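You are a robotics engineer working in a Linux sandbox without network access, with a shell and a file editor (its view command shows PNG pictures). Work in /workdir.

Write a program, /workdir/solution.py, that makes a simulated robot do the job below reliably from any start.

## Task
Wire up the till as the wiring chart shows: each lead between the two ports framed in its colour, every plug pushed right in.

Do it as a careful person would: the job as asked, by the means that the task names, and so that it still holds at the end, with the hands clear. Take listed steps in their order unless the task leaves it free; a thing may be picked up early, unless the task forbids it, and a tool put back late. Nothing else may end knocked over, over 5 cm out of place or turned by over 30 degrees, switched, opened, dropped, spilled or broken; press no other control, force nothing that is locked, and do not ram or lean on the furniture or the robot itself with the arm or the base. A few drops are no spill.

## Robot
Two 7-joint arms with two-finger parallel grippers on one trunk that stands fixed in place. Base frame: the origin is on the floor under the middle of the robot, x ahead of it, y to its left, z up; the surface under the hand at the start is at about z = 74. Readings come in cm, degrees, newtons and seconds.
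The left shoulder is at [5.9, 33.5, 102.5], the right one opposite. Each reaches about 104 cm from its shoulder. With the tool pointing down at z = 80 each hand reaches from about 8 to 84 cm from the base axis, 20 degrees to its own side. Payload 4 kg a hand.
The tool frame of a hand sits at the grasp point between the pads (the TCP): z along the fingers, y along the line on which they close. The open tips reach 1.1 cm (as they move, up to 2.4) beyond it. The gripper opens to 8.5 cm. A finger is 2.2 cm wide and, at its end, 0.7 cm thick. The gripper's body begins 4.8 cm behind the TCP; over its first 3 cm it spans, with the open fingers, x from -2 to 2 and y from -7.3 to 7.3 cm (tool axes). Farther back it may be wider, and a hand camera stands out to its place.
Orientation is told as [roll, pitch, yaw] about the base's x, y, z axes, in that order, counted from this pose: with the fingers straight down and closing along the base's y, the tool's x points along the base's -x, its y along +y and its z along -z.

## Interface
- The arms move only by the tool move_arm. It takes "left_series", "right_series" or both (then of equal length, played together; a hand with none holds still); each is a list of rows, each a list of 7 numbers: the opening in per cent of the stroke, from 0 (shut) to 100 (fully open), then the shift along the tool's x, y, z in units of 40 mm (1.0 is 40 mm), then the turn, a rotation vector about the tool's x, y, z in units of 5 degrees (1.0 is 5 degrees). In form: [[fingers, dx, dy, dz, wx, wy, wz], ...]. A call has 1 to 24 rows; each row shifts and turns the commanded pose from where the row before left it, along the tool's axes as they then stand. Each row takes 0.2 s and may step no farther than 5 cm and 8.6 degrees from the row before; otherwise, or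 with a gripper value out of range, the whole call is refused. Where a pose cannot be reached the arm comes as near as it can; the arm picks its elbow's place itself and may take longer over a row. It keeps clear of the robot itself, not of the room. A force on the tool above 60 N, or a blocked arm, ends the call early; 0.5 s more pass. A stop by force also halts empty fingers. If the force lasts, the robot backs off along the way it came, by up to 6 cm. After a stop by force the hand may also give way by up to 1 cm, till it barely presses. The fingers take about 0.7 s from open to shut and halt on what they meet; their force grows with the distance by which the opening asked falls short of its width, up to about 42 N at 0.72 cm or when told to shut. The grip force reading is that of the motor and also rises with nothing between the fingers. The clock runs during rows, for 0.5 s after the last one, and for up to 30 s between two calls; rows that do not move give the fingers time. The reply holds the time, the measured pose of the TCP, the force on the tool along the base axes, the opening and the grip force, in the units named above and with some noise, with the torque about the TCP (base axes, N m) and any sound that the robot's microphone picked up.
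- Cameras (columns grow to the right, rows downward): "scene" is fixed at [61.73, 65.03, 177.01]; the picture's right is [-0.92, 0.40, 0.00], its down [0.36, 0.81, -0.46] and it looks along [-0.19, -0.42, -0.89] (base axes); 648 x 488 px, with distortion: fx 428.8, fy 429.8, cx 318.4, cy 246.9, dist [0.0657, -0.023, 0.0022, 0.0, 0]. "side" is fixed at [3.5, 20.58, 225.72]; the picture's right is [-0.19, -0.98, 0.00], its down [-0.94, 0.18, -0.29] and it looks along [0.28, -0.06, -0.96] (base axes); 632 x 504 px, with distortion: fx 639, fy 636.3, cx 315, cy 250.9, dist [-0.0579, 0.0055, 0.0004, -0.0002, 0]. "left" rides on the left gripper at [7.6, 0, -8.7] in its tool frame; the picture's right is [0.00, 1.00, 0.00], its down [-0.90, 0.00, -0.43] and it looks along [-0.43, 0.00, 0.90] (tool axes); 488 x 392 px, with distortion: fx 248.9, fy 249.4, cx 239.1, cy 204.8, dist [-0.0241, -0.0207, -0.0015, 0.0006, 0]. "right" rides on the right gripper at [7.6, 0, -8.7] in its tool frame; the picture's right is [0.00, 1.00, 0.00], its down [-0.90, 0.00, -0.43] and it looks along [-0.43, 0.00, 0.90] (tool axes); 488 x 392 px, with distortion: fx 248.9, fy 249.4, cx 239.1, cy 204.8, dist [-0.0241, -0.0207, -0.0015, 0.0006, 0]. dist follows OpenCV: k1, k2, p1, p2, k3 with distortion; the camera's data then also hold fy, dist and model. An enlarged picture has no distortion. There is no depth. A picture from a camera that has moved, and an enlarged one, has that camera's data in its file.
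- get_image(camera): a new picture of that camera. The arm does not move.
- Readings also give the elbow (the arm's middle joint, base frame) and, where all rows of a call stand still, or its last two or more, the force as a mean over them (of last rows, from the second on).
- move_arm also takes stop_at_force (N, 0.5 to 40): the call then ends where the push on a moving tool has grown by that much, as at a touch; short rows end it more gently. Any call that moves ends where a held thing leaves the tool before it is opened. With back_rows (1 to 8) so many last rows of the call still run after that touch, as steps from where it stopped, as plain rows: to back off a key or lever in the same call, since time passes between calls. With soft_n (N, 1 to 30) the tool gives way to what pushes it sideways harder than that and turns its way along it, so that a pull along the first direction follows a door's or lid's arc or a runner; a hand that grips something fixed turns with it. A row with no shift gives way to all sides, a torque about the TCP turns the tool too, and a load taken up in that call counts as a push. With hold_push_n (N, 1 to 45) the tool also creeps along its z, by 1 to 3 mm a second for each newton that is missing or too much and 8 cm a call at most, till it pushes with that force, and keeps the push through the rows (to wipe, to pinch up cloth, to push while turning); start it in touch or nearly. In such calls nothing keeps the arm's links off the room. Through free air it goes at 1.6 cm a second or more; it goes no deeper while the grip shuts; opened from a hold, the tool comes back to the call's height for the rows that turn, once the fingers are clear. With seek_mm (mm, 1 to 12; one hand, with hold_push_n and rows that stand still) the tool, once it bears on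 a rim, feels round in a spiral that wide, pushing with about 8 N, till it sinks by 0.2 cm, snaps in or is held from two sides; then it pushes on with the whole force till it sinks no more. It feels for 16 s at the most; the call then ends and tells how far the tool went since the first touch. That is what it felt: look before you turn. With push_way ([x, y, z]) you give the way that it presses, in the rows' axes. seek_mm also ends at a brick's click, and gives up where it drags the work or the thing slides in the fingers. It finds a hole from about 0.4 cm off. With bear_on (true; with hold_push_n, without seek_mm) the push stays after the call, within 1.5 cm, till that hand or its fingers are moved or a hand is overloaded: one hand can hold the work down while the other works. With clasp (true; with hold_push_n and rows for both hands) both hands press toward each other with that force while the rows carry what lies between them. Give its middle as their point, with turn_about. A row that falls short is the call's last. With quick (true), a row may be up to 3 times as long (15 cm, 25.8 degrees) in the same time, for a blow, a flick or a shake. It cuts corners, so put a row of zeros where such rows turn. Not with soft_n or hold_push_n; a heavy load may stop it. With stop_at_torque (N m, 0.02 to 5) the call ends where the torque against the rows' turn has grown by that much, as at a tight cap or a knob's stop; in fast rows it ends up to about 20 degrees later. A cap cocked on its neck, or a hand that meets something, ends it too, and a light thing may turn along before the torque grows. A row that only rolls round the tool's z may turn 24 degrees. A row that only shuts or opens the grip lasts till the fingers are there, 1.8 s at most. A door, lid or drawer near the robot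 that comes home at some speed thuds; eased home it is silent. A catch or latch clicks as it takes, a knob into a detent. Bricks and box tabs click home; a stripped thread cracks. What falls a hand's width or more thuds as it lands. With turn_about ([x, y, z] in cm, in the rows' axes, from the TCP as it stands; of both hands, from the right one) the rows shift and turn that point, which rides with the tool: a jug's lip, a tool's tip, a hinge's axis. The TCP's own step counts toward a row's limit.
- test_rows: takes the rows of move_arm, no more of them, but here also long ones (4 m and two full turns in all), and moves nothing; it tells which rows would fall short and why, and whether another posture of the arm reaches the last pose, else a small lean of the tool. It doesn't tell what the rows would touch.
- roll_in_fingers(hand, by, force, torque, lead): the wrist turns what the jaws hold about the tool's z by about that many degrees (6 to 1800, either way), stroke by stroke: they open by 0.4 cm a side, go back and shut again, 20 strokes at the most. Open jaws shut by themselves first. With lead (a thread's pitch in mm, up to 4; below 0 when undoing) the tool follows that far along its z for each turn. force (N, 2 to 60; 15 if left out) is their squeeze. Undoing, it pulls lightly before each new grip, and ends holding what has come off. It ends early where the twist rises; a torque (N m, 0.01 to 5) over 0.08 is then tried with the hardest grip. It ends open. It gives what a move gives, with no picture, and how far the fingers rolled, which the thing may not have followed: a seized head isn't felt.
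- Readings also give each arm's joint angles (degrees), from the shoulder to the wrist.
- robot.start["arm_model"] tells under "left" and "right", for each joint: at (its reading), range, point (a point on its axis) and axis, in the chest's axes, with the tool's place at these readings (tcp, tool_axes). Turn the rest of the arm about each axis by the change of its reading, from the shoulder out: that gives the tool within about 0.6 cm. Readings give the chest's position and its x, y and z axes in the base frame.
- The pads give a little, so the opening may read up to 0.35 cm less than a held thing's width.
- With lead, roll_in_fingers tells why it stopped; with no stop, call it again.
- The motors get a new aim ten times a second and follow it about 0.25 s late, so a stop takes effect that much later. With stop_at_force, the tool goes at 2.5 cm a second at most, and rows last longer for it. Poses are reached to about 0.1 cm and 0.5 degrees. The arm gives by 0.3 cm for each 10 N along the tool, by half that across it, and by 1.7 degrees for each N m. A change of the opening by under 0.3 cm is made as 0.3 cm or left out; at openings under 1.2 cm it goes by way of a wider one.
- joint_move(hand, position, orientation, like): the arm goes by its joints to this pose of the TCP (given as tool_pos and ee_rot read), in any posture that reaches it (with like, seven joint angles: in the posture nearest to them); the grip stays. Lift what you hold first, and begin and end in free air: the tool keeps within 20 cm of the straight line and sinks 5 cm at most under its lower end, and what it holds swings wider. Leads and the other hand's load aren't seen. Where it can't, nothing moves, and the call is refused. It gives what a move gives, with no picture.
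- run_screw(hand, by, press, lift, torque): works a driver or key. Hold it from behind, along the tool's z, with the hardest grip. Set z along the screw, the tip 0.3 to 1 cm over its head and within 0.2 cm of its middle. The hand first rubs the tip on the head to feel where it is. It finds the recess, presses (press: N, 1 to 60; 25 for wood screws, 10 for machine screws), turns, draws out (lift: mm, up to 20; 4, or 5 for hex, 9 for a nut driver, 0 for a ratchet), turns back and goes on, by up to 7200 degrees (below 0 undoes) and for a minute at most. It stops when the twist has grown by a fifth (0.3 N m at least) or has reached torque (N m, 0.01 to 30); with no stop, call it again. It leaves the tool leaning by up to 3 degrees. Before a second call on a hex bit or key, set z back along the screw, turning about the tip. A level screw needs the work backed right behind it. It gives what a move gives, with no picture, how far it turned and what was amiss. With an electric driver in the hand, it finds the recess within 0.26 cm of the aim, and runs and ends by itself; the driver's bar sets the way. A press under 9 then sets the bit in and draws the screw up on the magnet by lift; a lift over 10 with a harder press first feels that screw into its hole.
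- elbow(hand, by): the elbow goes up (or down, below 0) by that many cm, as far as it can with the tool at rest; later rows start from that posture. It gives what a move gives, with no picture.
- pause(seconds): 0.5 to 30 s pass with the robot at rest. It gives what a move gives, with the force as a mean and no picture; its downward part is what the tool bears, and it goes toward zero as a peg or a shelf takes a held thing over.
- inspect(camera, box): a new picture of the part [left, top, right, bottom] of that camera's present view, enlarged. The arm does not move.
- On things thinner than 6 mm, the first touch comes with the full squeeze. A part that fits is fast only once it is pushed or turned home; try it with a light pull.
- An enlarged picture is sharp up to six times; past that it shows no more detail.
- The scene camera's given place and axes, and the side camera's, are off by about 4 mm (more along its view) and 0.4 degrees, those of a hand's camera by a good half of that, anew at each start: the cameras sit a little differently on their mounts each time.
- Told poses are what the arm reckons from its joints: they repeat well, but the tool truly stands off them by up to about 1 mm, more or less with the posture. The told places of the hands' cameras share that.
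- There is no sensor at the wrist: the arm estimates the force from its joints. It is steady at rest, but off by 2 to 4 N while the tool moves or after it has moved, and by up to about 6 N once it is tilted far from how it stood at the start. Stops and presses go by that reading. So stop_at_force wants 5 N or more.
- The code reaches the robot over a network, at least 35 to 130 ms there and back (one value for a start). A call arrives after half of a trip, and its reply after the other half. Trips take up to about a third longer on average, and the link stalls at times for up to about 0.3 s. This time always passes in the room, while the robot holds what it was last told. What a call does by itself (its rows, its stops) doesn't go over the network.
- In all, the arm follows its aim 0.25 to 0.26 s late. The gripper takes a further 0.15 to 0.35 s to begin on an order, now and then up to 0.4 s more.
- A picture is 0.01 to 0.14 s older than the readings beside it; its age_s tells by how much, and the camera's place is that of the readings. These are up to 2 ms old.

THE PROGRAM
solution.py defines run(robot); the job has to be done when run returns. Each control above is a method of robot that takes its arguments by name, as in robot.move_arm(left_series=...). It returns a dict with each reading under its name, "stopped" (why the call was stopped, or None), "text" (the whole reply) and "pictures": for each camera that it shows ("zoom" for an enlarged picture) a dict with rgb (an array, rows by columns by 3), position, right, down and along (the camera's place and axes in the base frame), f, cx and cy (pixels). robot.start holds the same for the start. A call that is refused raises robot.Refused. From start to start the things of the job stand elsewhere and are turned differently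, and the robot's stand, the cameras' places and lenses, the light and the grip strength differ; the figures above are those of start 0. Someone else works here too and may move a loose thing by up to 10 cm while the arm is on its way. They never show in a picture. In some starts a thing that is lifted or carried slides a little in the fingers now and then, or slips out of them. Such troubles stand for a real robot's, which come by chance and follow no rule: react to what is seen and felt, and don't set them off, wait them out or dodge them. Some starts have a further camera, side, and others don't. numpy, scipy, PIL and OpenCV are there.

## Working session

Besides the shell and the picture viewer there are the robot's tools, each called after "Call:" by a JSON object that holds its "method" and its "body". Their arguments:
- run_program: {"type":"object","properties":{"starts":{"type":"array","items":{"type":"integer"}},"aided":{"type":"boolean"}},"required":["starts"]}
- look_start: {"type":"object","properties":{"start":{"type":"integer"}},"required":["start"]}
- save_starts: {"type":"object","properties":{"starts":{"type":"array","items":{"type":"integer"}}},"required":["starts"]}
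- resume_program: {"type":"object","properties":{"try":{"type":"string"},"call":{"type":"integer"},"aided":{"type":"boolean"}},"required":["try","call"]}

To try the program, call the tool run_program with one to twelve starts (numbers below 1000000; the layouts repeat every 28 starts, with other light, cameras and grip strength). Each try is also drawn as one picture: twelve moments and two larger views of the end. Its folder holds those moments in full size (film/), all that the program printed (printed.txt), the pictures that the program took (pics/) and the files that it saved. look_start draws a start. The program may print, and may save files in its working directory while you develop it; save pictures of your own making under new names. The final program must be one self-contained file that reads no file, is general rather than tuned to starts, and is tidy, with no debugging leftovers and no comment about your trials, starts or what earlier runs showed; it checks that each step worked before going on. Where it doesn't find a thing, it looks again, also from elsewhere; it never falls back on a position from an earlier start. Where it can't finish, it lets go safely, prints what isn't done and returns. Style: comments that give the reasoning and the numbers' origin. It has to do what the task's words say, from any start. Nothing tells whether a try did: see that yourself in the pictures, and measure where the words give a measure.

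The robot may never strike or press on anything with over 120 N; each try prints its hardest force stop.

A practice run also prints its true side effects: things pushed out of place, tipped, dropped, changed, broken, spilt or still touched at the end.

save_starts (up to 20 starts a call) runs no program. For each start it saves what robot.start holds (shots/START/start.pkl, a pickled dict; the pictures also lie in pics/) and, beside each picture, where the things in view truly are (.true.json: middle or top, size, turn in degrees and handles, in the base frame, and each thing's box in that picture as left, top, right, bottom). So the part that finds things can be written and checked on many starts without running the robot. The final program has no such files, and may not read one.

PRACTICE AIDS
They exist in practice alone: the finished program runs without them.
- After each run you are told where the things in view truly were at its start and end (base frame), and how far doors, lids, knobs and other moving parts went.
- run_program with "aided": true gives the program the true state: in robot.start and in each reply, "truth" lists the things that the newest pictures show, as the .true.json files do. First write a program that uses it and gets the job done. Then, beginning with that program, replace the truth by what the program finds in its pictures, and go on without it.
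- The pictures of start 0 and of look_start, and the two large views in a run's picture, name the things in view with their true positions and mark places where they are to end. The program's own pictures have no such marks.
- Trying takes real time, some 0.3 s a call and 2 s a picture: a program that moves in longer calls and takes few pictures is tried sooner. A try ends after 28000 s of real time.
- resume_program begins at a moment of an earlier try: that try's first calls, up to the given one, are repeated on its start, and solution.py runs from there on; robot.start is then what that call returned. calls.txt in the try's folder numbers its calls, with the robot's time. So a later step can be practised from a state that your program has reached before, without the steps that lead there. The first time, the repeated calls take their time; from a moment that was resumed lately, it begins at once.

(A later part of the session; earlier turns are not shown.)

```bash
cd /workdir && cat src/c_bench.py
```

```text
# ---------------------------------------------------------------- the bench

# Leaning forward, the hand's body and camera keep clear of the devices while the fingers
# still cover most of a plug's side.
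PITCH = -12.0
TIP_REACH = 2.46  # of the finger tips beyond the TCP when nearly shut, felt on the table
GRIP_AT = 2.3     # from a plug's front to the middle of the pads
GRIPS = (GRIP_AT, 2.0, 2.6, 1.7)  # and the other places on its body that will do
SPARE = 0.8       # by which the fingers open wider than what they take
TABLE_DEPTH = 34  # before the devices' faces; the edge is some 3 cm farther


@dataclass(eq=False)
class Port:
    colour: str
    pose: np.ndarray
    first: np.ndarray         # its pose when it was first seen
    seated: bool = False      # a plug has been pushed at it and not been missed since
    confirmed: bool = False   # the last close look showed that plug right in
    lost: bool = False        # it wasn't where it was last seen
    drag_first: bool = False  # its plug couldn't be taken as it lay
    tries: int = 0
    baulked: int = 0          # how often in a row no place was found to take its plug's cord


@dataclass(eq=False)
class Plug:
    colour: str
    pose: np.ndarray
    score: float
    cord: np.ndarray = None
    under: dict = None    # the leads that lie over its cord, as lying_over() tells them
    hidden: bool = False  # only its cord was seen

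    def same_as(self, other):
        middles = [backed(plug.pose, BODY / 2)[:2] for plug in (self, other)]
        return self.colour == other.colour and np.linalg.norm(np.subtract(*middles)) < 1.7


def grip_pose(plug, kind, pitch=PITCH, back=GRIP_AT):
    """The tool's pose for holding a level plug, the tips' lowest corner 0.12 cm short of its underside."""
    lean = np.radians(pitch)
    rise = TIP_REACH * np.cos(lean) + PAD * abs(np.sin(lean)) + 0.12 - kind.height / 2
    return Tool.at(backed(plug, back - rise * np.tan(lean), rise)[:3], pitch, plug[5])


def carried(pose, before, after):
    """Where a thing gets to that rides with the tool."""
    turn = after.axes @ before.axes.T
    angles = Rotation.from_matrix(turn @ turned(*pose[3:])).as_euler('xyz', degrees=True)
    return np.r_[after.place + turn @ (pose[:3] - before.place), angles]


def level(pose, z):
    """The pose without its roll and pitch, at this height."""
    return np.r_[pose[:2], z, 0, 0, pose[5]]


def one_side(offsets, least):
    """Whether all the offsets go the same way, by more than `least`."""
    return all(offsets > least) or all(offsets < -least)


@dataclass
class Hold:
    """A plug in the fingers: its pose, and the tool's at the same moment."""
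    colour: str
    plug: np.ndarray
    tool: Tool

    def plug_at(self, tool):
        return carried(self.plug, self.tool, tool)

    def tool_for(self, plug):
        turn = turned(*plug[3:]) @ turned(*self.plug[3:]).T
        return Tool(plug[:3] + turn @ (self.tool.place - self.plug[:3]), turn @ self.tool.axes)


class Bench:
    """What is known of the devices and leads, and the choices that follow from it."""

    def __init__(self, face):
        self.face, self.middle = face, 0.0  # x of the row of ports, and y of its middle
        self.ports = []
        self.plugs = []       # the loose ones
        self.overview = None  # the pictures in which they were found
        self.mirages = []     # plugs that a close look didn't bear out
        self.dice = np.random.default_rng(0)

    def mate(self, port):
        return next((other for other in self.ports if other.colour == port.colour and other is not port), port)

    def face_at(self, y):
        """The x of the nearest device's face."""
        places = np.array([port.pose[:2] for port in self.ports])
        return places[np.abs(np.asarray(y)[..., None] - places[:, 1]).argmin(-1), 0]

    def port_moved(self, port, pose):
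        """Note a port's new pose. The till's ports move together; those of different devices are over 9 cm apart."""
        device = [port]
        for member in device:
            device += [other for other in self.ports
                       if other not in device and np.linalg.norm(other.first[:2] - member.first[:2]) < 1.3 * PORT_PITCH]
        for member in device:
            aside = PORT_PITCH * round((member.first[1] - port.first[1]) / PORT_PITCH)
            member.pose, member.lost = np.r_[placed(pose, [0, aside, 0]), pose[3:]], False

    def has_room(self, tool, gap):
        """Whether the hand can come down to this pose past the devices and the seated plugs.

        Each port stands for a block as wide and high as the printer, which is the largest device;
        the two screens rise to 25 cm, set back from the faces.
        """
        points = tool.place + hand_outline(gap) @ tool.axes.T
        for port in self.ports:
            ahead, aside, up = ((points - port.pose[:3]) @ turned(*port.pose[3:])).T
            top = np.where(ahead > 2.0, 25.0, 12.0) - PORT_HEIGHT
            if np.any((ahead > -0.6) & (np.abs(aside) < 6.5) & (up < top)):
                return False
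            if port.seated and np.any((ahead > -BODY - SLEEVE - 2.0) & (np.abs(aside) < 1.4) & (up < 1.3)):
                return False
        return True

    def doubtful(self, port):
        """Whether the overview shows no plug where one is taken to be seated, or one where none is.

        A loose plug right by a seated one of its colour may be that very plug, moved with its device.
        """
        if port.seated and any(plug.colour == port.colour and not plug.hidden
                               and np.linalg.norm(plug.pose[:2] - port.pose[:2]) < 6.0 for plug in self.plugs):
            return True
        kind = KINDS[port.colour]
        body = placed(port.pose, flat((-1.0, -1.8, -2.6), (-0.25 * kind.width, 0, 0.25 * kind.width)))
        shown = self.overview.amount([port.colour], body).mean()
        return self.overview.sees(body).all() and (shown < 0.45 if port.seated else shown > 0.7)

    def far_end(self, colour, pose, table):
        """A lead's other plug, placed by tracing the cord from the one at this pose; None if too little shows."""
        cord = trace_cord(self.overview, colour, pose, table)[::-1]
        if len(cord) * CORD_STEP < CORD_LENGTH / 2:
            return None
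        end = backed(np.r_[cord[0, :2], table + KINDS[colour].height / 2, 0, 0, yaw_of(cord[0] - cord[2])], -BODY - SLEEVE)
        return Plug(colour, end, 0.0, cord, lying_over(self.overview, colour, end, cord), hidden=True)

    # ------------------------------------------------------------ which plug next

    def other_end(self, plug, port):
        """The pose of the lead's other plug, as far as it is known."""
        loose = [other.pose for other in self.plugs if other.colour == plug.colour and other is not plug]
        return loose[0] if loose else self.mate(port).pose

    def overstretched(self, colour, port):
        """Whether a wired lead would haul its devices along if it rode on a plug to this port.

        A carried plug's sleeve passes some 9 cm off the line of the seated ones, and the devices may give 4 cm.
        """
        return sum(np.hypot(port.pose[1] - own.first[1], 9.0) for own in self.ports if own.colour == colour) > CORD_LENGTH + 4

    def hooks(self, plug, port):
        """The leads that a plug is caught under, each with how far along the cord it lies on top.

        Lifted from there, the plug would wind the two leads round each other. Leads wired side
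        by side have slack enough for that. With 8 cm or more between their ports they would pull
        each other tight, and haul the devices along; the cord's far half is the other plug's affair.
        And a wired lead within 14 cm has the plug inside its bow, and would ride on the sleeve.
        """
        hooks = {}
        for colour, lengths in plug.under.items():
            theirs = [other for other in self.ports if other.colour == colour]
            wired, ys = all(other.seated for other in theirs), np.array([other.first[1] for other in theirs])
            # A plug that is beside a wired lead, on the side of its port, only draws its cord out from under it.
            if wired and one_side(np.r_[plug.pose[1] - ys, port.first[1] - ys], 2.0):
                continue
            apart = one_side(np.r_[port.first[1] - ys, self.mate(port).first[1] - ys], 8.0)
            near = 0.58 * CORD_LENGTH if apart else 14.0 if wired and self.overstretched(colour, port) else -np.inf
            if lengths.min() < near:
                hooks[colour] = lengths[lengths < near].max()
        return hooks

    def grips(self, plug):
        """The leans and places on the body at which the hand has room to take a plug."""
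        kind = KINDS[plug.colour]
        rivals = [placed(other.pose, flat(np.linspace(-BODY, 0.5, 8), (0,))) for other in self.plugs if other is not plug]

        def lands_free(back):
            """The middle of an open finger is 1 cm out from the plug's side, and its bevel nudges a neighbour 0.2 cm."""
            fingers = placed(plug.pose, flat((-back - 0.9, -back, 0.9 - back), (-kind.width / 2 - 1, kind.width / 2 + 1)))
            return all(np.linalg.norm(fingers[:, None] - rival, axis=2).min() > 1.2 for rival in rivals)

        return [(pitch, back) for pitch in (PITCH, -4.0, -20.0) for back in GRIPS
                if lands_free(back) and self.has_room(grip_pose(plug.pose, kind, pitch, back), kind.width + SPARE)]

    def anchored(self, colours):
        """Whether any of these leads has a plug in. One that hasn't would follow a dragged cord."""
        return any(port.seated and port.colour in colours for port in self.ports)

    def awkward(self, plug, port):
        """Whether a plug is better dragged by its cord first. Where five drags haven't freed it, it is lifted."""
        hooked = self.anchored(self.hooks(plug, port)) and port.tries <= 5
        return plug.hidden or port.drag_first or hooked or not self.grips(plug)

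    def pairs(self):
        """Each loose plug with its port, so that no lead gets a loop.

        A wired lead's cord turns clockwise from its right plug, so the loose plug from which it
        does that goes to the right port. Where little of the cord shows, the plugs' places decide.
        """
        for colour in KINDS:
            plugs = sorted((plug for plug in self.plugs if plug.colour == colour),
                           key=lambda plug: plug.pose[1] + 0.1 * turning(plug.cord))
            ports = [port for port in self.ports if port.colour == colour and not port.seated]
            if len(plugs) == 1 and turning(plugs[0].cord) > 0:
                ports.reverse()
            yield from zip(plugs, ports)

    def cost(self, plug, port):
        """How much trouble it is likely to make to seat this plug next."""
        kind, end, mate = KINDS[plug.colour], self.other_end(plug, port), self.mate(port)
        # Carried past the lead's other plug, it would lay a loop that rolls that plug on its side.
        loop = (port.pose[1] - end[1]) * np.sign(port.pose[1] - mate.pose[1]) < 4.0
        # Loose leads that are in the way will be gone once they are wired, so they go first.
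        loose = [colour for colour in other_than(plug.colour) if any(other.colour == colour for other in self.plugs)]
        # One with both ends loose would moreover follow a drag.
        caught = max((1.0 if self.anchored([colour]) else 1.25 for colour in self.hooks(plug, port) if colour in loose),
                     default=0.0)
        # A carry also pulls at the lead's other plug, which is better drawn free first.
        tugged = any(self.hooks(other, mate) for other in self.plugs if other.colour == plug.colour and other is not plug)
        crowded = min(crowding(self.overview, loose, plug.pose, finger_room(back, kind.width)) for back in GRIPS) > CROWDED
        under = sum(colour in loose for colour in plug.under)
        # The cord will run out from both plugs in a bow, and bury the plugs that lie under that.
        span = np.linalg.norm(port.pose[:2] - end[:2])
        bulge = 4 + 0.58 * np.sqrt(max(CORD_LENGTH ** 2 - span ** 2, 0))
        knots = [backed(pose, by)[:2] for pose, by in ((port.pose, 4), (port.pose, bulge), (end, bulge), (end, 4))]
        t = np.linspace(0, 0.75, 30)[:, None]
        bow = np.r_[[port.pose[:2]], np.c_[(1 - t) ** 3, 3 * t * (1 - t) ** 2, 3 * t * t * (1 - t), t ** 3] @ knots]
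        buried = sum(np.clip(2.5 - 0.5 * np.linalg.norm(bow - backed(other.pose, 2)[:2], axis=1).min(), 0, 1)
                     for other in self.plugs if other.colour != plug.colour)
        # Once its lead is wired, a plug that lies between the two ports may be caught under it.
        trapped = mate.seated and any(
            (other.pose[1] - port.pose[1]) * (other.pose[1] - mate.pose[1]) < 60 and self.overstretched(plug.colour, goal)
            for other, goal in self.pairs() if other is not plug)
        # A lead that goes far sweeps others along unless they are seated by then.
        way = abs(plug.pose[1] + end[1] - port.pose[1] - mate.pose[1]) / 2
        return (20 * loop + 12 * caught + 9 * trapped + 6 * tugged + 4 * (crowded or plug.hidden) + 2 * buried
                + 1.5 * under + 0.1 * way + 0.5 * self.awkward(plug, port) - mate.seated + 2 * max(port.tries - 2, 0))

    # ------------------------------------------------------------ where to put an awkward plug

    def clearance(self, plug):
        """A function of points that tells how far they lie from the other leads."""
        x, y = np.mgrid[self.face - TABLE_DEPTH - 6:self.face + 4:0.2, self.middle - 60:self.middle + 64:0.2]
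        points = np.stack([x, y, 0 * x + plug.pose[2]], -1)
        taken = (self.overview.amount(other_than(plug.colour), points) > 0.5) | ~self.overview.sees(points)
        # Specks shorter than 1 cm of cord are sheen or grain.
        blobs = ndimage.label(taken, np.ones((3, 3)))[0]
        field = 0.2 * ndimage.distance_transform_edt(~taken | (np.bincount(blobs.ravel())[blobs] < 10))
        return lambda places: read(field, (places[..., 1::-1] - [y[0, 0], x[0, 0]]) / 0.2)

    def unhandy(self, plug, port, spot, clearance):
        """How badly a plug would lie at this pose."""
        room = clearance(placed(spot, flat(np.linspace(-BODY - 1.5, 1, 5), (0,)))).min()
        beside = (spot[1] - self.other_end(plug, port)[1]) * np.sign(port.pose[1] - self.mate(port).pose[1])
        off, yaw = self.face_at(spot[1]) - spot[0], abs(wrapped(spot[5]))
        # The hand needs 7 cm before a face, and reaches best beyond x = 38 and within 50 degrees of ahead.
        cramped = max(7 - off, 0) + 0.4 * max(38 - spot[0], 0) + 0.05 * max(yaw - 50, 0)
        # What has failed before is not to be done again in just the same way.
        chance = 0.4 * max(port.tries - 2, 0) * self.dice.random()
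        return (1.5 * max(3.5 - room, 0) + 0.4 * np.clip(6 - beside, 0, 10) + cramped + chance
                + 0.05 * abs(spot[1] - port.pose[1]) + 0.005 * yaw)

    def spots(self, plug, port):
        """Poses in which to lay a held plug down, the best first."""
        clearance, end = self.clearance(plug), self.other_end(plug, port)
        spots = [np.array([self.face_at(y) - off, y, plug.pose[2], 0, 0, yaw]) for off in np.arange(8, 25, 2)
                 for y in port.pose[1] + np.arange(-24, 25, 2) for yaw in (0, -25, 25)]
        # The cord takes some 14 cm to turn round behind its plugs.
        spots = [spot for spot in spots if np.linalg.norm(spot[:2] - end[:2]) < CORD_LENGTH - 14]
        return sorted(spots, key=lambda spot: self.unhandy(plug, port, spot, clearance))

    def best_drag(self, plug, port, index, pinch, turns, clearance):
        """The cost and the goal of the best straight drag from one point of a cord, at one of these turns.

        The plug is pulled by as much as the fingers get farther from it. It follows along its
        cord, and then along the way that the fingers went.
        """
        mate, hooked = self.mate(port), max(self.hooks(plug, port).values(), default=None)
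        slack = ((len(plug.cord) if plug.hidden else CORD_LENGTH / CORD_STEP) - index) * CORD_STEP
        best = np.inf, None
        # Pushed toward a seated plug, a short piece of cord rears up into the fingers' links.
        if mate.seated and slack < 19:
            return best
        for turn, far in product(turns, range(5, 27, 2)):
            goal = backed(pinch + [0, 0, 0, 0, 0, turn], far)
            # The rest of the cord leaves the fingers and its plug straight, for 4 cm or so.
            taut = np.linalg.norm(backed(goal, 4)[:2] - backed(self.other_end(plug, port), 8)[:2]) + 9 - slack
            on_table = self.face - TABLE_DEPTH < goal[0] < self.face - 6 and abs(goal[1] - self.middle) < 50
            if not on_table or (taut > 0 and mate.seated):
                continue
            trail = np.r_[[plug.pose[:2]], plug.cord[:index + 1, :2], [goal[:2]]]
            lengths = np.r_[0, np.cumsum(np.linalg.norm(np.diff(trail, axis=0), axis=1))]
            pulled = max(np.linalg.norm(goal[:2] - plug.pose[:2]) - np.linalg.norm(pinch[:2] - plug.pose[:2]), 0)
            front, rear = np.transpose([np.interp([pulled, pulled + BODY + 2], lengths, column) for column in trail.T])
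            spot = np.r_[front, plug.pose[2], 0, 0, yaw_of(front - rear)]
            raked = np.sum(clearance(np.linspace(pinch[:2], goal[:2], far)) < 1.2)
            caught = 0 if hooked is None else np.clip(hooked + BODY + SLEEVE + 3 - pulled, 0, 16)
            cost = (self.unhandy(plug, port, spot, clearance) + 0.6 * raked + 0.7 * caught + 0.2 * max(taut, 0)
                    + max(4 - pulled, 0) + 0.4 * max(34 - goal[0], 0) + 0.04 * far
                    + (0.01 if hooked is None else 0.03) * abs(turn))
            if cost < best[0]:
                best = cost, goal
        return best

    def drags(self, plug, port):
        """Ways to draw a plug out by its cord, the best first: the pose at which to pinch, and its goal."""
        clearance, drags = self.clearance(plug), []
        hooked = max(self.hooks(plug, port).values(), default=-np.inf)
        for index in range(5, min(len(plug.cord) - 3, int(34 / CORD_STEP)), 3):
            run = plug.cord[index - 3] - plug.cord[index + 3]
            pinch = np.r_[plug.cord[index], 0, 0, yaw_of(run)]
            if pinch[0] < self.face - TABLE_DEPTH:
                continue
            crowd = max(crowding(self.overview, other_than(plug.colour), pinch, finger_room(back, CORD))
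                        for back in (-0.5, 0.5))
            bend = 6 * CORD_STEP - np.linalg.norm(run[:2])
            # The nearer to the plug, the better it follows; but a hook has to be on the plug's side of the fingers.
            length = index * CORD_STEP
            place = 60 * crowd + 5 * bend + 0.08 * length + 10 * (length < hooked + 2)
            for turns in ((-70, -55, -40), (-25, -12, 0, 12, 25), (40, 55, 70)):
                cost, goal = self.best_drag(plug, port, index, pinch, turns, clearance)
                if goal is not None:
                    drags.append((place + cost, pinch, goal))
        return [drag[1:] for drag in sorted(drags, key=lambda drag: drag[0])]
```

```bash
cd /workdir && sed -n 1,350p src/d_job.py
```

```text
# ---------------------------------------------------------------- the job

STAND_OFF = 3.5  # from here the socket shows between the fingers, just over the plug's tip
TRAVEL = 15.0    # height of the TCP over the table at which the fingers clear the devices' fronts
ROCKS = (3, 3, 0, 0, -3, -3, -3, -3, 0, 3, 3, 0)  # steps of pitch for a stiff plug: nose down, up and back
MOST_TRIES = 14  # for one port
MOST_ROUNDS = 60


def first_guess_of_faces(hands):
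    """The x at which the light table gives way to the dark devices, straight before each camera."""
    edges = []
    for hand in hands:
        view = View(hand.lens)
        x, y = np.meshgrid(np.arange(40.0, 85.0, 0.5), view.origin[1] + np.arange(-8.0, 8.0))
        light = read(view.rgb[..., 0], view.project(np.stack([x, y, 0 * x + hand.table], -1)))
        dark = ndimage.maximum_filter1d(light, 5, axis=1) < 0.5 * hand.white[0]
        edges += [x[0, row.argmax()] - 1.0 for row in dark if row.any()]
    return float(np.median(edges)) if edges else 60.0


class Job:
    def __init__(self, robot):
        self.hands = [Hand(robot, 'right'), Hand(robot, 'left')]
        self.bench = Bench(first_guess_of_faces(self.hands))

    # ------------------------------------------------------------ getting about

    def hands_for(self, y):
        """Both hands, the one on this side first."""
        return self.hands if y < 0 else self.hands[::-1]

    def make_room(self, hand, *ys):
        """Keep the other hand 28 cm off these places: each is 15 cm wide, and the forearms splay."""
        other = self.hands[1 - self.hands.index(hand)]
        y = max(ys, key=lambda y: y * other.side)
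        if (other.tool.place[1] - y) * other.side < 28:
            self.travel(other, self.lookout(other, np.clip(y + other.side * 30, -58, 58)))

    def path_to(self, hand, target):
        """Up, across and down, so that the fingers pass over everything."""
        if np.linalg.norm((target.place - hand.aim.place)[:2]) < 2.0 and np.linalg.norm(hand.aim.turn_to(target)) < 20:
            return [target]
        high = hand.table + TRAVEL
        return [tool.at_height(high) for tool in (hand.aim, target) if tool.place[2] < high] + [target]

    def travel(self, hand, target):
        """Bring an empty hand to a pose in free air, by way of its home posture if need be."""
        if not hand.reaches(*self.path_to(hand, target)):
            self.go_home(hand)
        path = self.path_to(hand, target)
        if target.place[2] < hand.table + TRAVEL:
            hand.move(*path[:-1])
            hand.feel(target)
        else:
            hand.move(*path, rest=1)

    def go_home(self, hand):
        """The home pose is 30 cm over the table, higher than the till's screen."""
        home = Tool.at([45, hand.side * 24, hand.table + 32], 0, 0)
        if hand.tool.place[2] < home.place[2] - 6:
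            try:
                hand.move(hand.aim.at_height(home.place[2] - 4))
            except Trouble:
                if hand.tool.place[2] < hand.table + 20:
                    raise
        if not hand.swing(home, HOME_JOINTS):
            hand.move(home)

    def lookout(self, hand, y, ahead=0.0):
        """A pose from which the camera looks down on the whole depth of table before the devices."""
        middle = self.bench.face - TABLE_DEPTH / 2 + 1
        camera = np.array([np.clip(middle + ahead, 34, 52), y, hand.table + 44])
        # The part of the picture that the fingers leave free is centred 8 degrees off the tool's z.
        tool = Tool.at(camera, 8.0 - np.degrees(np.arctan2(middle - camera[0], 44)), 0)
        return tool.shifted(-tool.axes @ hand.mount)

    # ------------------------------------------------------------ finding the ports

    def check_camera(self, hand):
        """Measure where the camera really sits, with bare table behind the finger tips."""
        hand.open_to(STROKE * CHECK_OPENING / 100)
        for y, pitch in ((22, 15), (28, 20), (16, 25), (34, 10)):
            self.travel(hand, Tool.at([max(self.bench.face - 14, 38), hand.side * y, hand.table + 18], pitch, 0))
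            view = hand.zoom(hand.tool.place + 1.3 * hand.tool.axes[:, 2], 3)
            error = camera_error(view, view.tool.pose(), hand.gap)
            note('camera', hand.name, error, view=view)
            if error is not None:
                hand.mount_error = error
                return

    def ports_near(self, hand, x, y, half_width, known):
        """The ports that show round (x, y) from 30 cm off, but for the `known` ones: colour and pose of each."""
        self.make_room(hand, y)
        self.travel(hand, Tool.at([max(x - 9.5, 41), y, hand.table + 20.5], -15, 0))
        view = hand.look()
        found, tried = [], 0
        for pose, _ in find_frames(view, hand.table, hand.white, (x - 9, x + 7), (y - half_width, y + half_width)):
            # The keys and the top edges of the devices line up behind the ports, and score less.
            if any(abs(pose[1] - port.pose[1]) < 3.5 for port in known + found):
                continue
            view = hand.zoom(pose[:3], 5)
            pose, share = fit_port(view, pose, None, (1, 1, 0.5, 0, 0, 10), search=(0.9, 0.6))
            colour = frame_colour(view, pose, hand.white)
            note('port', colour, pose, share, view=view)
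            if share > 0.75 and sum(port.colour == colour for port in known + found) < 2:
                found.append(Port(colour, pose, pose))
            tried += 1
            if tried == 8 or len(known + found) == 2 * len(KINDS):
                break
        return found

    def find_ports(self):
        """Look along the row of devices, and again from other places till all ten ports are known."""
        bench = self.bench
        for ahead, out in ((0, 24), (0, 10), (0, 38), (7, 24), (-7, 24), (7, 10), (-7, 10), (7, 38), (-7, 38)):
            for hand in self.hands:
                if len(bench.ports) < 2 * len(KINDS):
                    with suppress(Trouble):
                        bench.ports += self.ports_near(hand, bench.face + ahead, hand.side * out - 2, 26, bench.ports)
        bench.ports.sort(key=lambda port: port.pose[1])
        if bench.ports:
            bench.face, _, height = np.median([port.pose[:3] for port in bench.ports], axis=0)
            bench.middle = (bench.ports[0].pose[1] + bench.ports[-1].pose[1]) / 2
            for hand in self.hands:
                hand.table = height - PORT_HEIGHT
        note('table', self.hands[0].table, 'face', bench.face, bench.middle)

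    def find_again(self, port):
        """Look for a port whose device has moved: by its frame or, where a plug hides that, by the plug."""
        mate, port.lost = self.bench.mate(port), False
        for ahead, aside in ((0, 0), (0, 7), (0, -7), (-8, 0)):
            guess = port.pose + [ahead, aside, 0, 0, 0, 0]
            hand = self.hands_for(guess[1])[0]
            found = [other.pose for other in self.ports_near(hand, *guess[:2], 13, [mate]) if other.colour == port.colour]
            if not found:
                plugs = standing_plugs(hand.sight(backed(guess, 3)[:3], 1.5), port.colour, hand.white, guess, 12)
                found = [pose for pose in plugs if abs(pose[1] - mate.pose[1]) > 3.5]
            note('find again', port.colour, found)
            if found:
                self.bench.port_moved(port, level(found[0], port.pose[2]))
                return
        port.tries += 4
        mate.tries += 4
        raise Trouble(f'a {port.colour} port is not to be found')

    def gauge_table(self, hand):
        """Take the table's height from a port seen as closely as when plugging in.

        A frame's size gives its distance to about 0.03 cm from there, and to 0.2 cm from afar.
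        """
        ports = sorted(self.bench.ports, key=lambda port: abs(port.pose[1] - self.bench.middle - hand.side * 14))
        for port in ports[:3]:
            kind = KINDS[port.colour]
            self.make_room(hand, port.pose[1])
            self.travel(hand, grip_pose(backed(port.pose, STAND_OFF + 1, 1.5), kind))
            view = hand.zoom(port.pose[:3], 4)
            pose, share = fit_port(view, port.pose, kind, (1, 1, 1, 0, 0, 3))
            note('gauge', hand.name, pose, share, view=view)
            if share > 0.8:
                hand.table = pose[2] - PORT_HEIGHT
                return

    # ------------------------------------------------------------ finding the plugs

    def plugs_in(self, hand, sight, places, colour):
        """The loose plugs of one colour that a picture shows at these places."""
        places = places[places[:, 0] < self.bench.face_at(places[:, 1]) + 0.5]
        # A seated plug seems to lie where the line of sight through it meets the table.
        origin = sight.view.origin
        for port in self.bench.ports:
            if port.seated and port.colour == colour:
                body = backed(port.pose, BODY / 2 + 0.3)[:3]
                seems = origin + (body - origin) * (origin[2] - hand.table - 0.6) / (origin[2] - body[2])
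                places = places[np.linalg.norm(places - seems[:2], axis=1) > 2.6]
        return [Plug(colour, pose, score) for pose, score in find_plugs(sight, colour, hand.table, places)]

    def survey(self):
        """Find the loose plugs and trace their cords, looking from more places while some are missing."""
        bench = self.bench
        wanted = {colour: sum(port.colour == colour and not port.seated for port in bench.ports) for colour in KINDS}
        places = np.mgrid[bench.face - TABLE_DEPTH - 2:bench.face + 4:0.15,
                          bench.middle - 58:bench.middle + 62:0.15].reshape(2, -1).T
        sights, seen = [], []
        for out, ahead in ((24, 0), (42, 0), (10, -6), (28, 8)):
            for hand in self.hands:
                y = bench.middle + hand.side * out
                with suppress(Trouble):
                    self.make_room(hand, y)
                    self.travel(hand, self.lookout(hand, y, ahead))
                    sights.append(hand.sight([bench.face - TABLE_DEPTH, y, hand.table], 1.5))
                    seen += [plug for colour in KINDS if wanted[colour]
                             for plug in self.plugs_in(hand, sights[-1], places, colour)]
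            bench.plugs = []
            for plug in sorted(seen, key=lambda plug: -plug.score):
                if (sum(other.colour == plug.colour for other in bench.plugs) < wanted[plug.colour]
                        and not any(plug.same_as(other) for other in bench.plugs + bench.mirages)):
                    bench.plugs.append(plug)
            if len(bench.plugs) == sum(wanted.values()):
                break
        if not sights:
            raise Trouble('neither hand got to where it can see the table')
        bench.overview, table = Overview(sights), self.hands[0].table
        for plug in bench.plugs:
            plug.cord = trace_cord(bench.overview, plug.colour, plug.pose, table)
            plug.under = lying_over(bench.overview, plug.colour, plug.pose, plug.cord)
        for colour in KINDS:
            ends = [plug.pose for plug in bench.plugs if plug.colour == colour]
            ends += [port.pose for port in bench.ports if port.colour == colour and port.seated]
            if len(ends) == 1 and wanted[colour]:
                bench.plugs += filter(None, [bench.far_end(colour, ends[0], table)])
        note_survey(bench)

    # ------------------------------------------------------------ taking a plug

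    def carry_path(self, hand, plug, grip, goal):
        """The way of the tool from its grip on a lying plug to a goal.

        It begins backward, out from under what may hang over the tip. Then it goes high, so that
        half the cord hangs in the air instead of raking over the other leads.
        """
        out = grip.shifted(3.5 * UP - 2.5 * heading(plug[5]))
        if out.place[0] < 34 or not self.bench.has_room(out, 2.0):
            out = grip.shifted(3.5 * UP)
        return [out, out.at_height(hand.table + TRAVEL), goal.at_height(hand.table + TRAVEL), goal]

    def plan(self, plug, port):
        """A hand and a lean with which a plug is in reach, and whether its port is so too; or None."""
        kind = KINDS[plug.colour]
        for whole_way, hand in product((True, False), self.hands_for(plug.pose[1] + port.pose[1])):
            self.make_room(hand, plug.pose[1], port.pose[1])
            for pitch in dict.fromkeys(pitch for pitch, _ in self.bench.grips(plug)):
                grip, ready, seat = (grip_pose(pose, kind, pitch)
                                     for pose in (plug.pose, backed(port.pose, STAND_OFF), backed(port.pose, -1)))
                onward = self.carry_path(hand, plug.pose, grip, ready) + [seat]
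                if hand.reaches(*self.path_to(hand, grip.shifted(7 * UP)), grip, *(onward if whole_way else onward[:2])):
                    return hand, pitch, whole_way
        return None

    def way_in(self, sight, plug, pitch, allowed):
        """Where on its body to take a plug, and how far aside to come down as a wedge (None: no need); or None.

        Shut fingers get down past a cord that hangs over the plug, and sweep it aside as they open.
        `allowed` is the share of their room that other leads may take up.
        """
        kind, ways = KINDS[plug.colour], []
        for back in (back for lean, back in self.bench.grips(plug) if lean == pitch):
            crowd = close_crowding(sight, plug.colour, plug.pose, finger_room(back, kind.width), kind.width)
            if crowd < FREE:
                return back, None
            if crowd < allowed:
                ways.append((100 * crowd, back, None))
            for aside in np.arange(-2.4, 2.5, 0.6):
                entry = grip_pose(plug.pose, kind, pitch, back).shifted(aside * heading(plug.pose[5] + 90) + UP)
                rest = close_crowding(sight, plug.colour, plug.pose, wedge_room(back, aside), kind.width)
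                if rest < allowed and self.bench.has_room(entry, 0.0):
                    ways.append((100 * rest + 20 * crowd + 0.3 * abs(aside) + 0.3 * abs(back - GRIP_AT), back, aside))
        return min(ways, key=lambda way: way[0])[1:] if ways else None

    def close_look(self, hand, plug, pitch, allowed):
        """Hover over a plug and correct its pose. Returns the way in to it, or None."""
        kind = KINDS[plug.colour]
        hand.open_to(kind.width + SPARE)
        for _ in range(3):
            self.travel(hand, grip_pose(plug.pose, kind, pitch).shifted(7 * UP))
            sight = hand.sight(backed(plug.pose, BODY)[:3], 1.8)
            near = backed(plug.pose, BODY / 2)[:2] + np.mgrid[-3:3:0.1, -3:3:0.1].reshape(2, -1).T
            plugs = self.plugs_in(hand, sight, near, plug.colour)
            if not plugs:
                note('close: none', view=sight.view)
                if sight.amount([plug.colour], placed(plug.pose, flat(np.linspace(-BODY, 0, 12), (0,)))).mean() > 0.25:
                    return None
                self.bench.mirages.append(plug)
                raise Trouble(f'the {plug.colour} plug is not where it was')
            pose, share = fit_plug(sight, plug.colour, plugs[0].pose, (1, 1, 0, 0, 0, 10))
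            moved, turn = np.linalg.norm(pose[:2] - plug.pose[:2]), abs(wrapped(pose[5] - plug.pose[5]))
            note('close', plug.colour, pose, share, 'moved', moved, turn, [round(close_crowding(sight, plug.colour, pose, finger_room(back, kind.width), kind.width), 3) for back in GRIPS], view=sight.view)
            if turn > 60 or share < 0.35:
                return None
            plug.pose = pose
            if moved < 1.5 and turn < 15:
                return self.way_in(sight, plug, pitch, allowed)
        return None

    def see_held(self, hand, colour, pose):
        """A picture of the plug in the fingers and of what lies ahead of it, and the plug's pose in it."""
        sight = hand.sight(placed(pose, [-0.7, 0.0, 0.5]), 2.7)
        pose = carried(pose, hand.tool, sight.view.tool)
        pose = backed(pose, -front_edge(sight, colour, pose))
        return sight, fit_plug(sight, colour, pose, (0.7, 0.5, 0, 0, 0, 0.3), (0.25, 0.1))[0]

    def close_on(self, hand, grip):
        """Come down on something and shut the fingers. The last 0.4 cm may be onto a cord, which gives way."""
        hand.feel(grip.shifted(0.4 * UP))
        hand.move(grip, step=0.5, rest=1)
        hand.open_to(0)

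    def grasp(self, hand, colour, pose, pitch=PITCH, back=GRIP_AT, aside=None):
        """Take a plug from above, and note where it sits in the fingers."""
        kind = KINDS[colour]
        grip = grip_pose(pose, kind, pitch, back)
        if aside is not None:
            over = grip.shifted((kind.height + 0.15) * UP)
            entry = over.shifted(aside * heading(pose[5] + 90))
            hand.open_to(0)
            hand.feel(entry.at_height(hand.aim.place[2]), entry, over)
            hand.open_to(kind.width + SPARE)
        self.close_on(hand, grip)
        # The pads square the plug up and centre it.
        closing = hand.tool.axes[:, 1]
        centred = np.r_[pose[:3] - ((pose[:3] - hand.tool.place) @ closing) * closing, 0, 0, yaw_of(closing) - 90]
        sight, seen = self.see_held(hand, colour, centred)
        note('grasp', colour, back, aside, 'gap', hand.gap, hand.force, 'dz', (hand.tool.place - grip.place)[2], (seen - centred)[:3] @ turned(*centred[3:]), 'covered %.3f' % covered(sight, colour, seen, back), view=sight.view)
        if abs(hand.gap - kind.width) > 0.15 or covered(sight, colour, seen, back) > 0.2:
            raise Trouble(f'the fingers did not close on the {colour} plug alone')
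        return Hold(colour, seen, sight.view.tool)

    def let_go(self, hand, width):
        """Take the load off the arm, open and rise straight up.

        Once the tips are over what lies on the table, they open wide enough for any plug to slip through.
        """
        hand.ease()
        hand.open_to(width + SPARE)
        hand.move(hand.aim.shifted(1.5 * UP), step=1.5)
        if width < 1.0:
            hand.open_to(3.5)
        hand.move(hand.aim.shifted(4.5 * UP), step=1.5)

    def carry(self, hand, hold, path):
        """Take a held plug along a path; where its cord catches, put it back where it lay."""
        try:
            hand.feel(*path)
        except Trouble:
            if not hand.slipped:
                hand.feel(hold.tool.at_height(hand.aim.place[2]), hold.tool.shifted(0.5 * UP))
            raise

    # ------------------------------------------------------------ moving a plug to a better place

    def lay_down(self, hand, hold, plug, port):
        """Lay a held plug on clear table, from where it can be taken anew."""
        high = hand.table + TRAVEL - 3
        for spot in self.bench.spots(plug, port)[:90:3]:
            # At the height and lean of the grasp the finger tips clear the table, however the plug has dipped.
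            down = hold.tool_for(np.r_[spot[:2], hold.plug[2:5], spot[5]]).shifted(0.1 * UP)
            path = [hand.aim.at_height(high), down.at_height(high), down.shifted(2 * UP)]
            self.make_room(hand, down.place[1])
```

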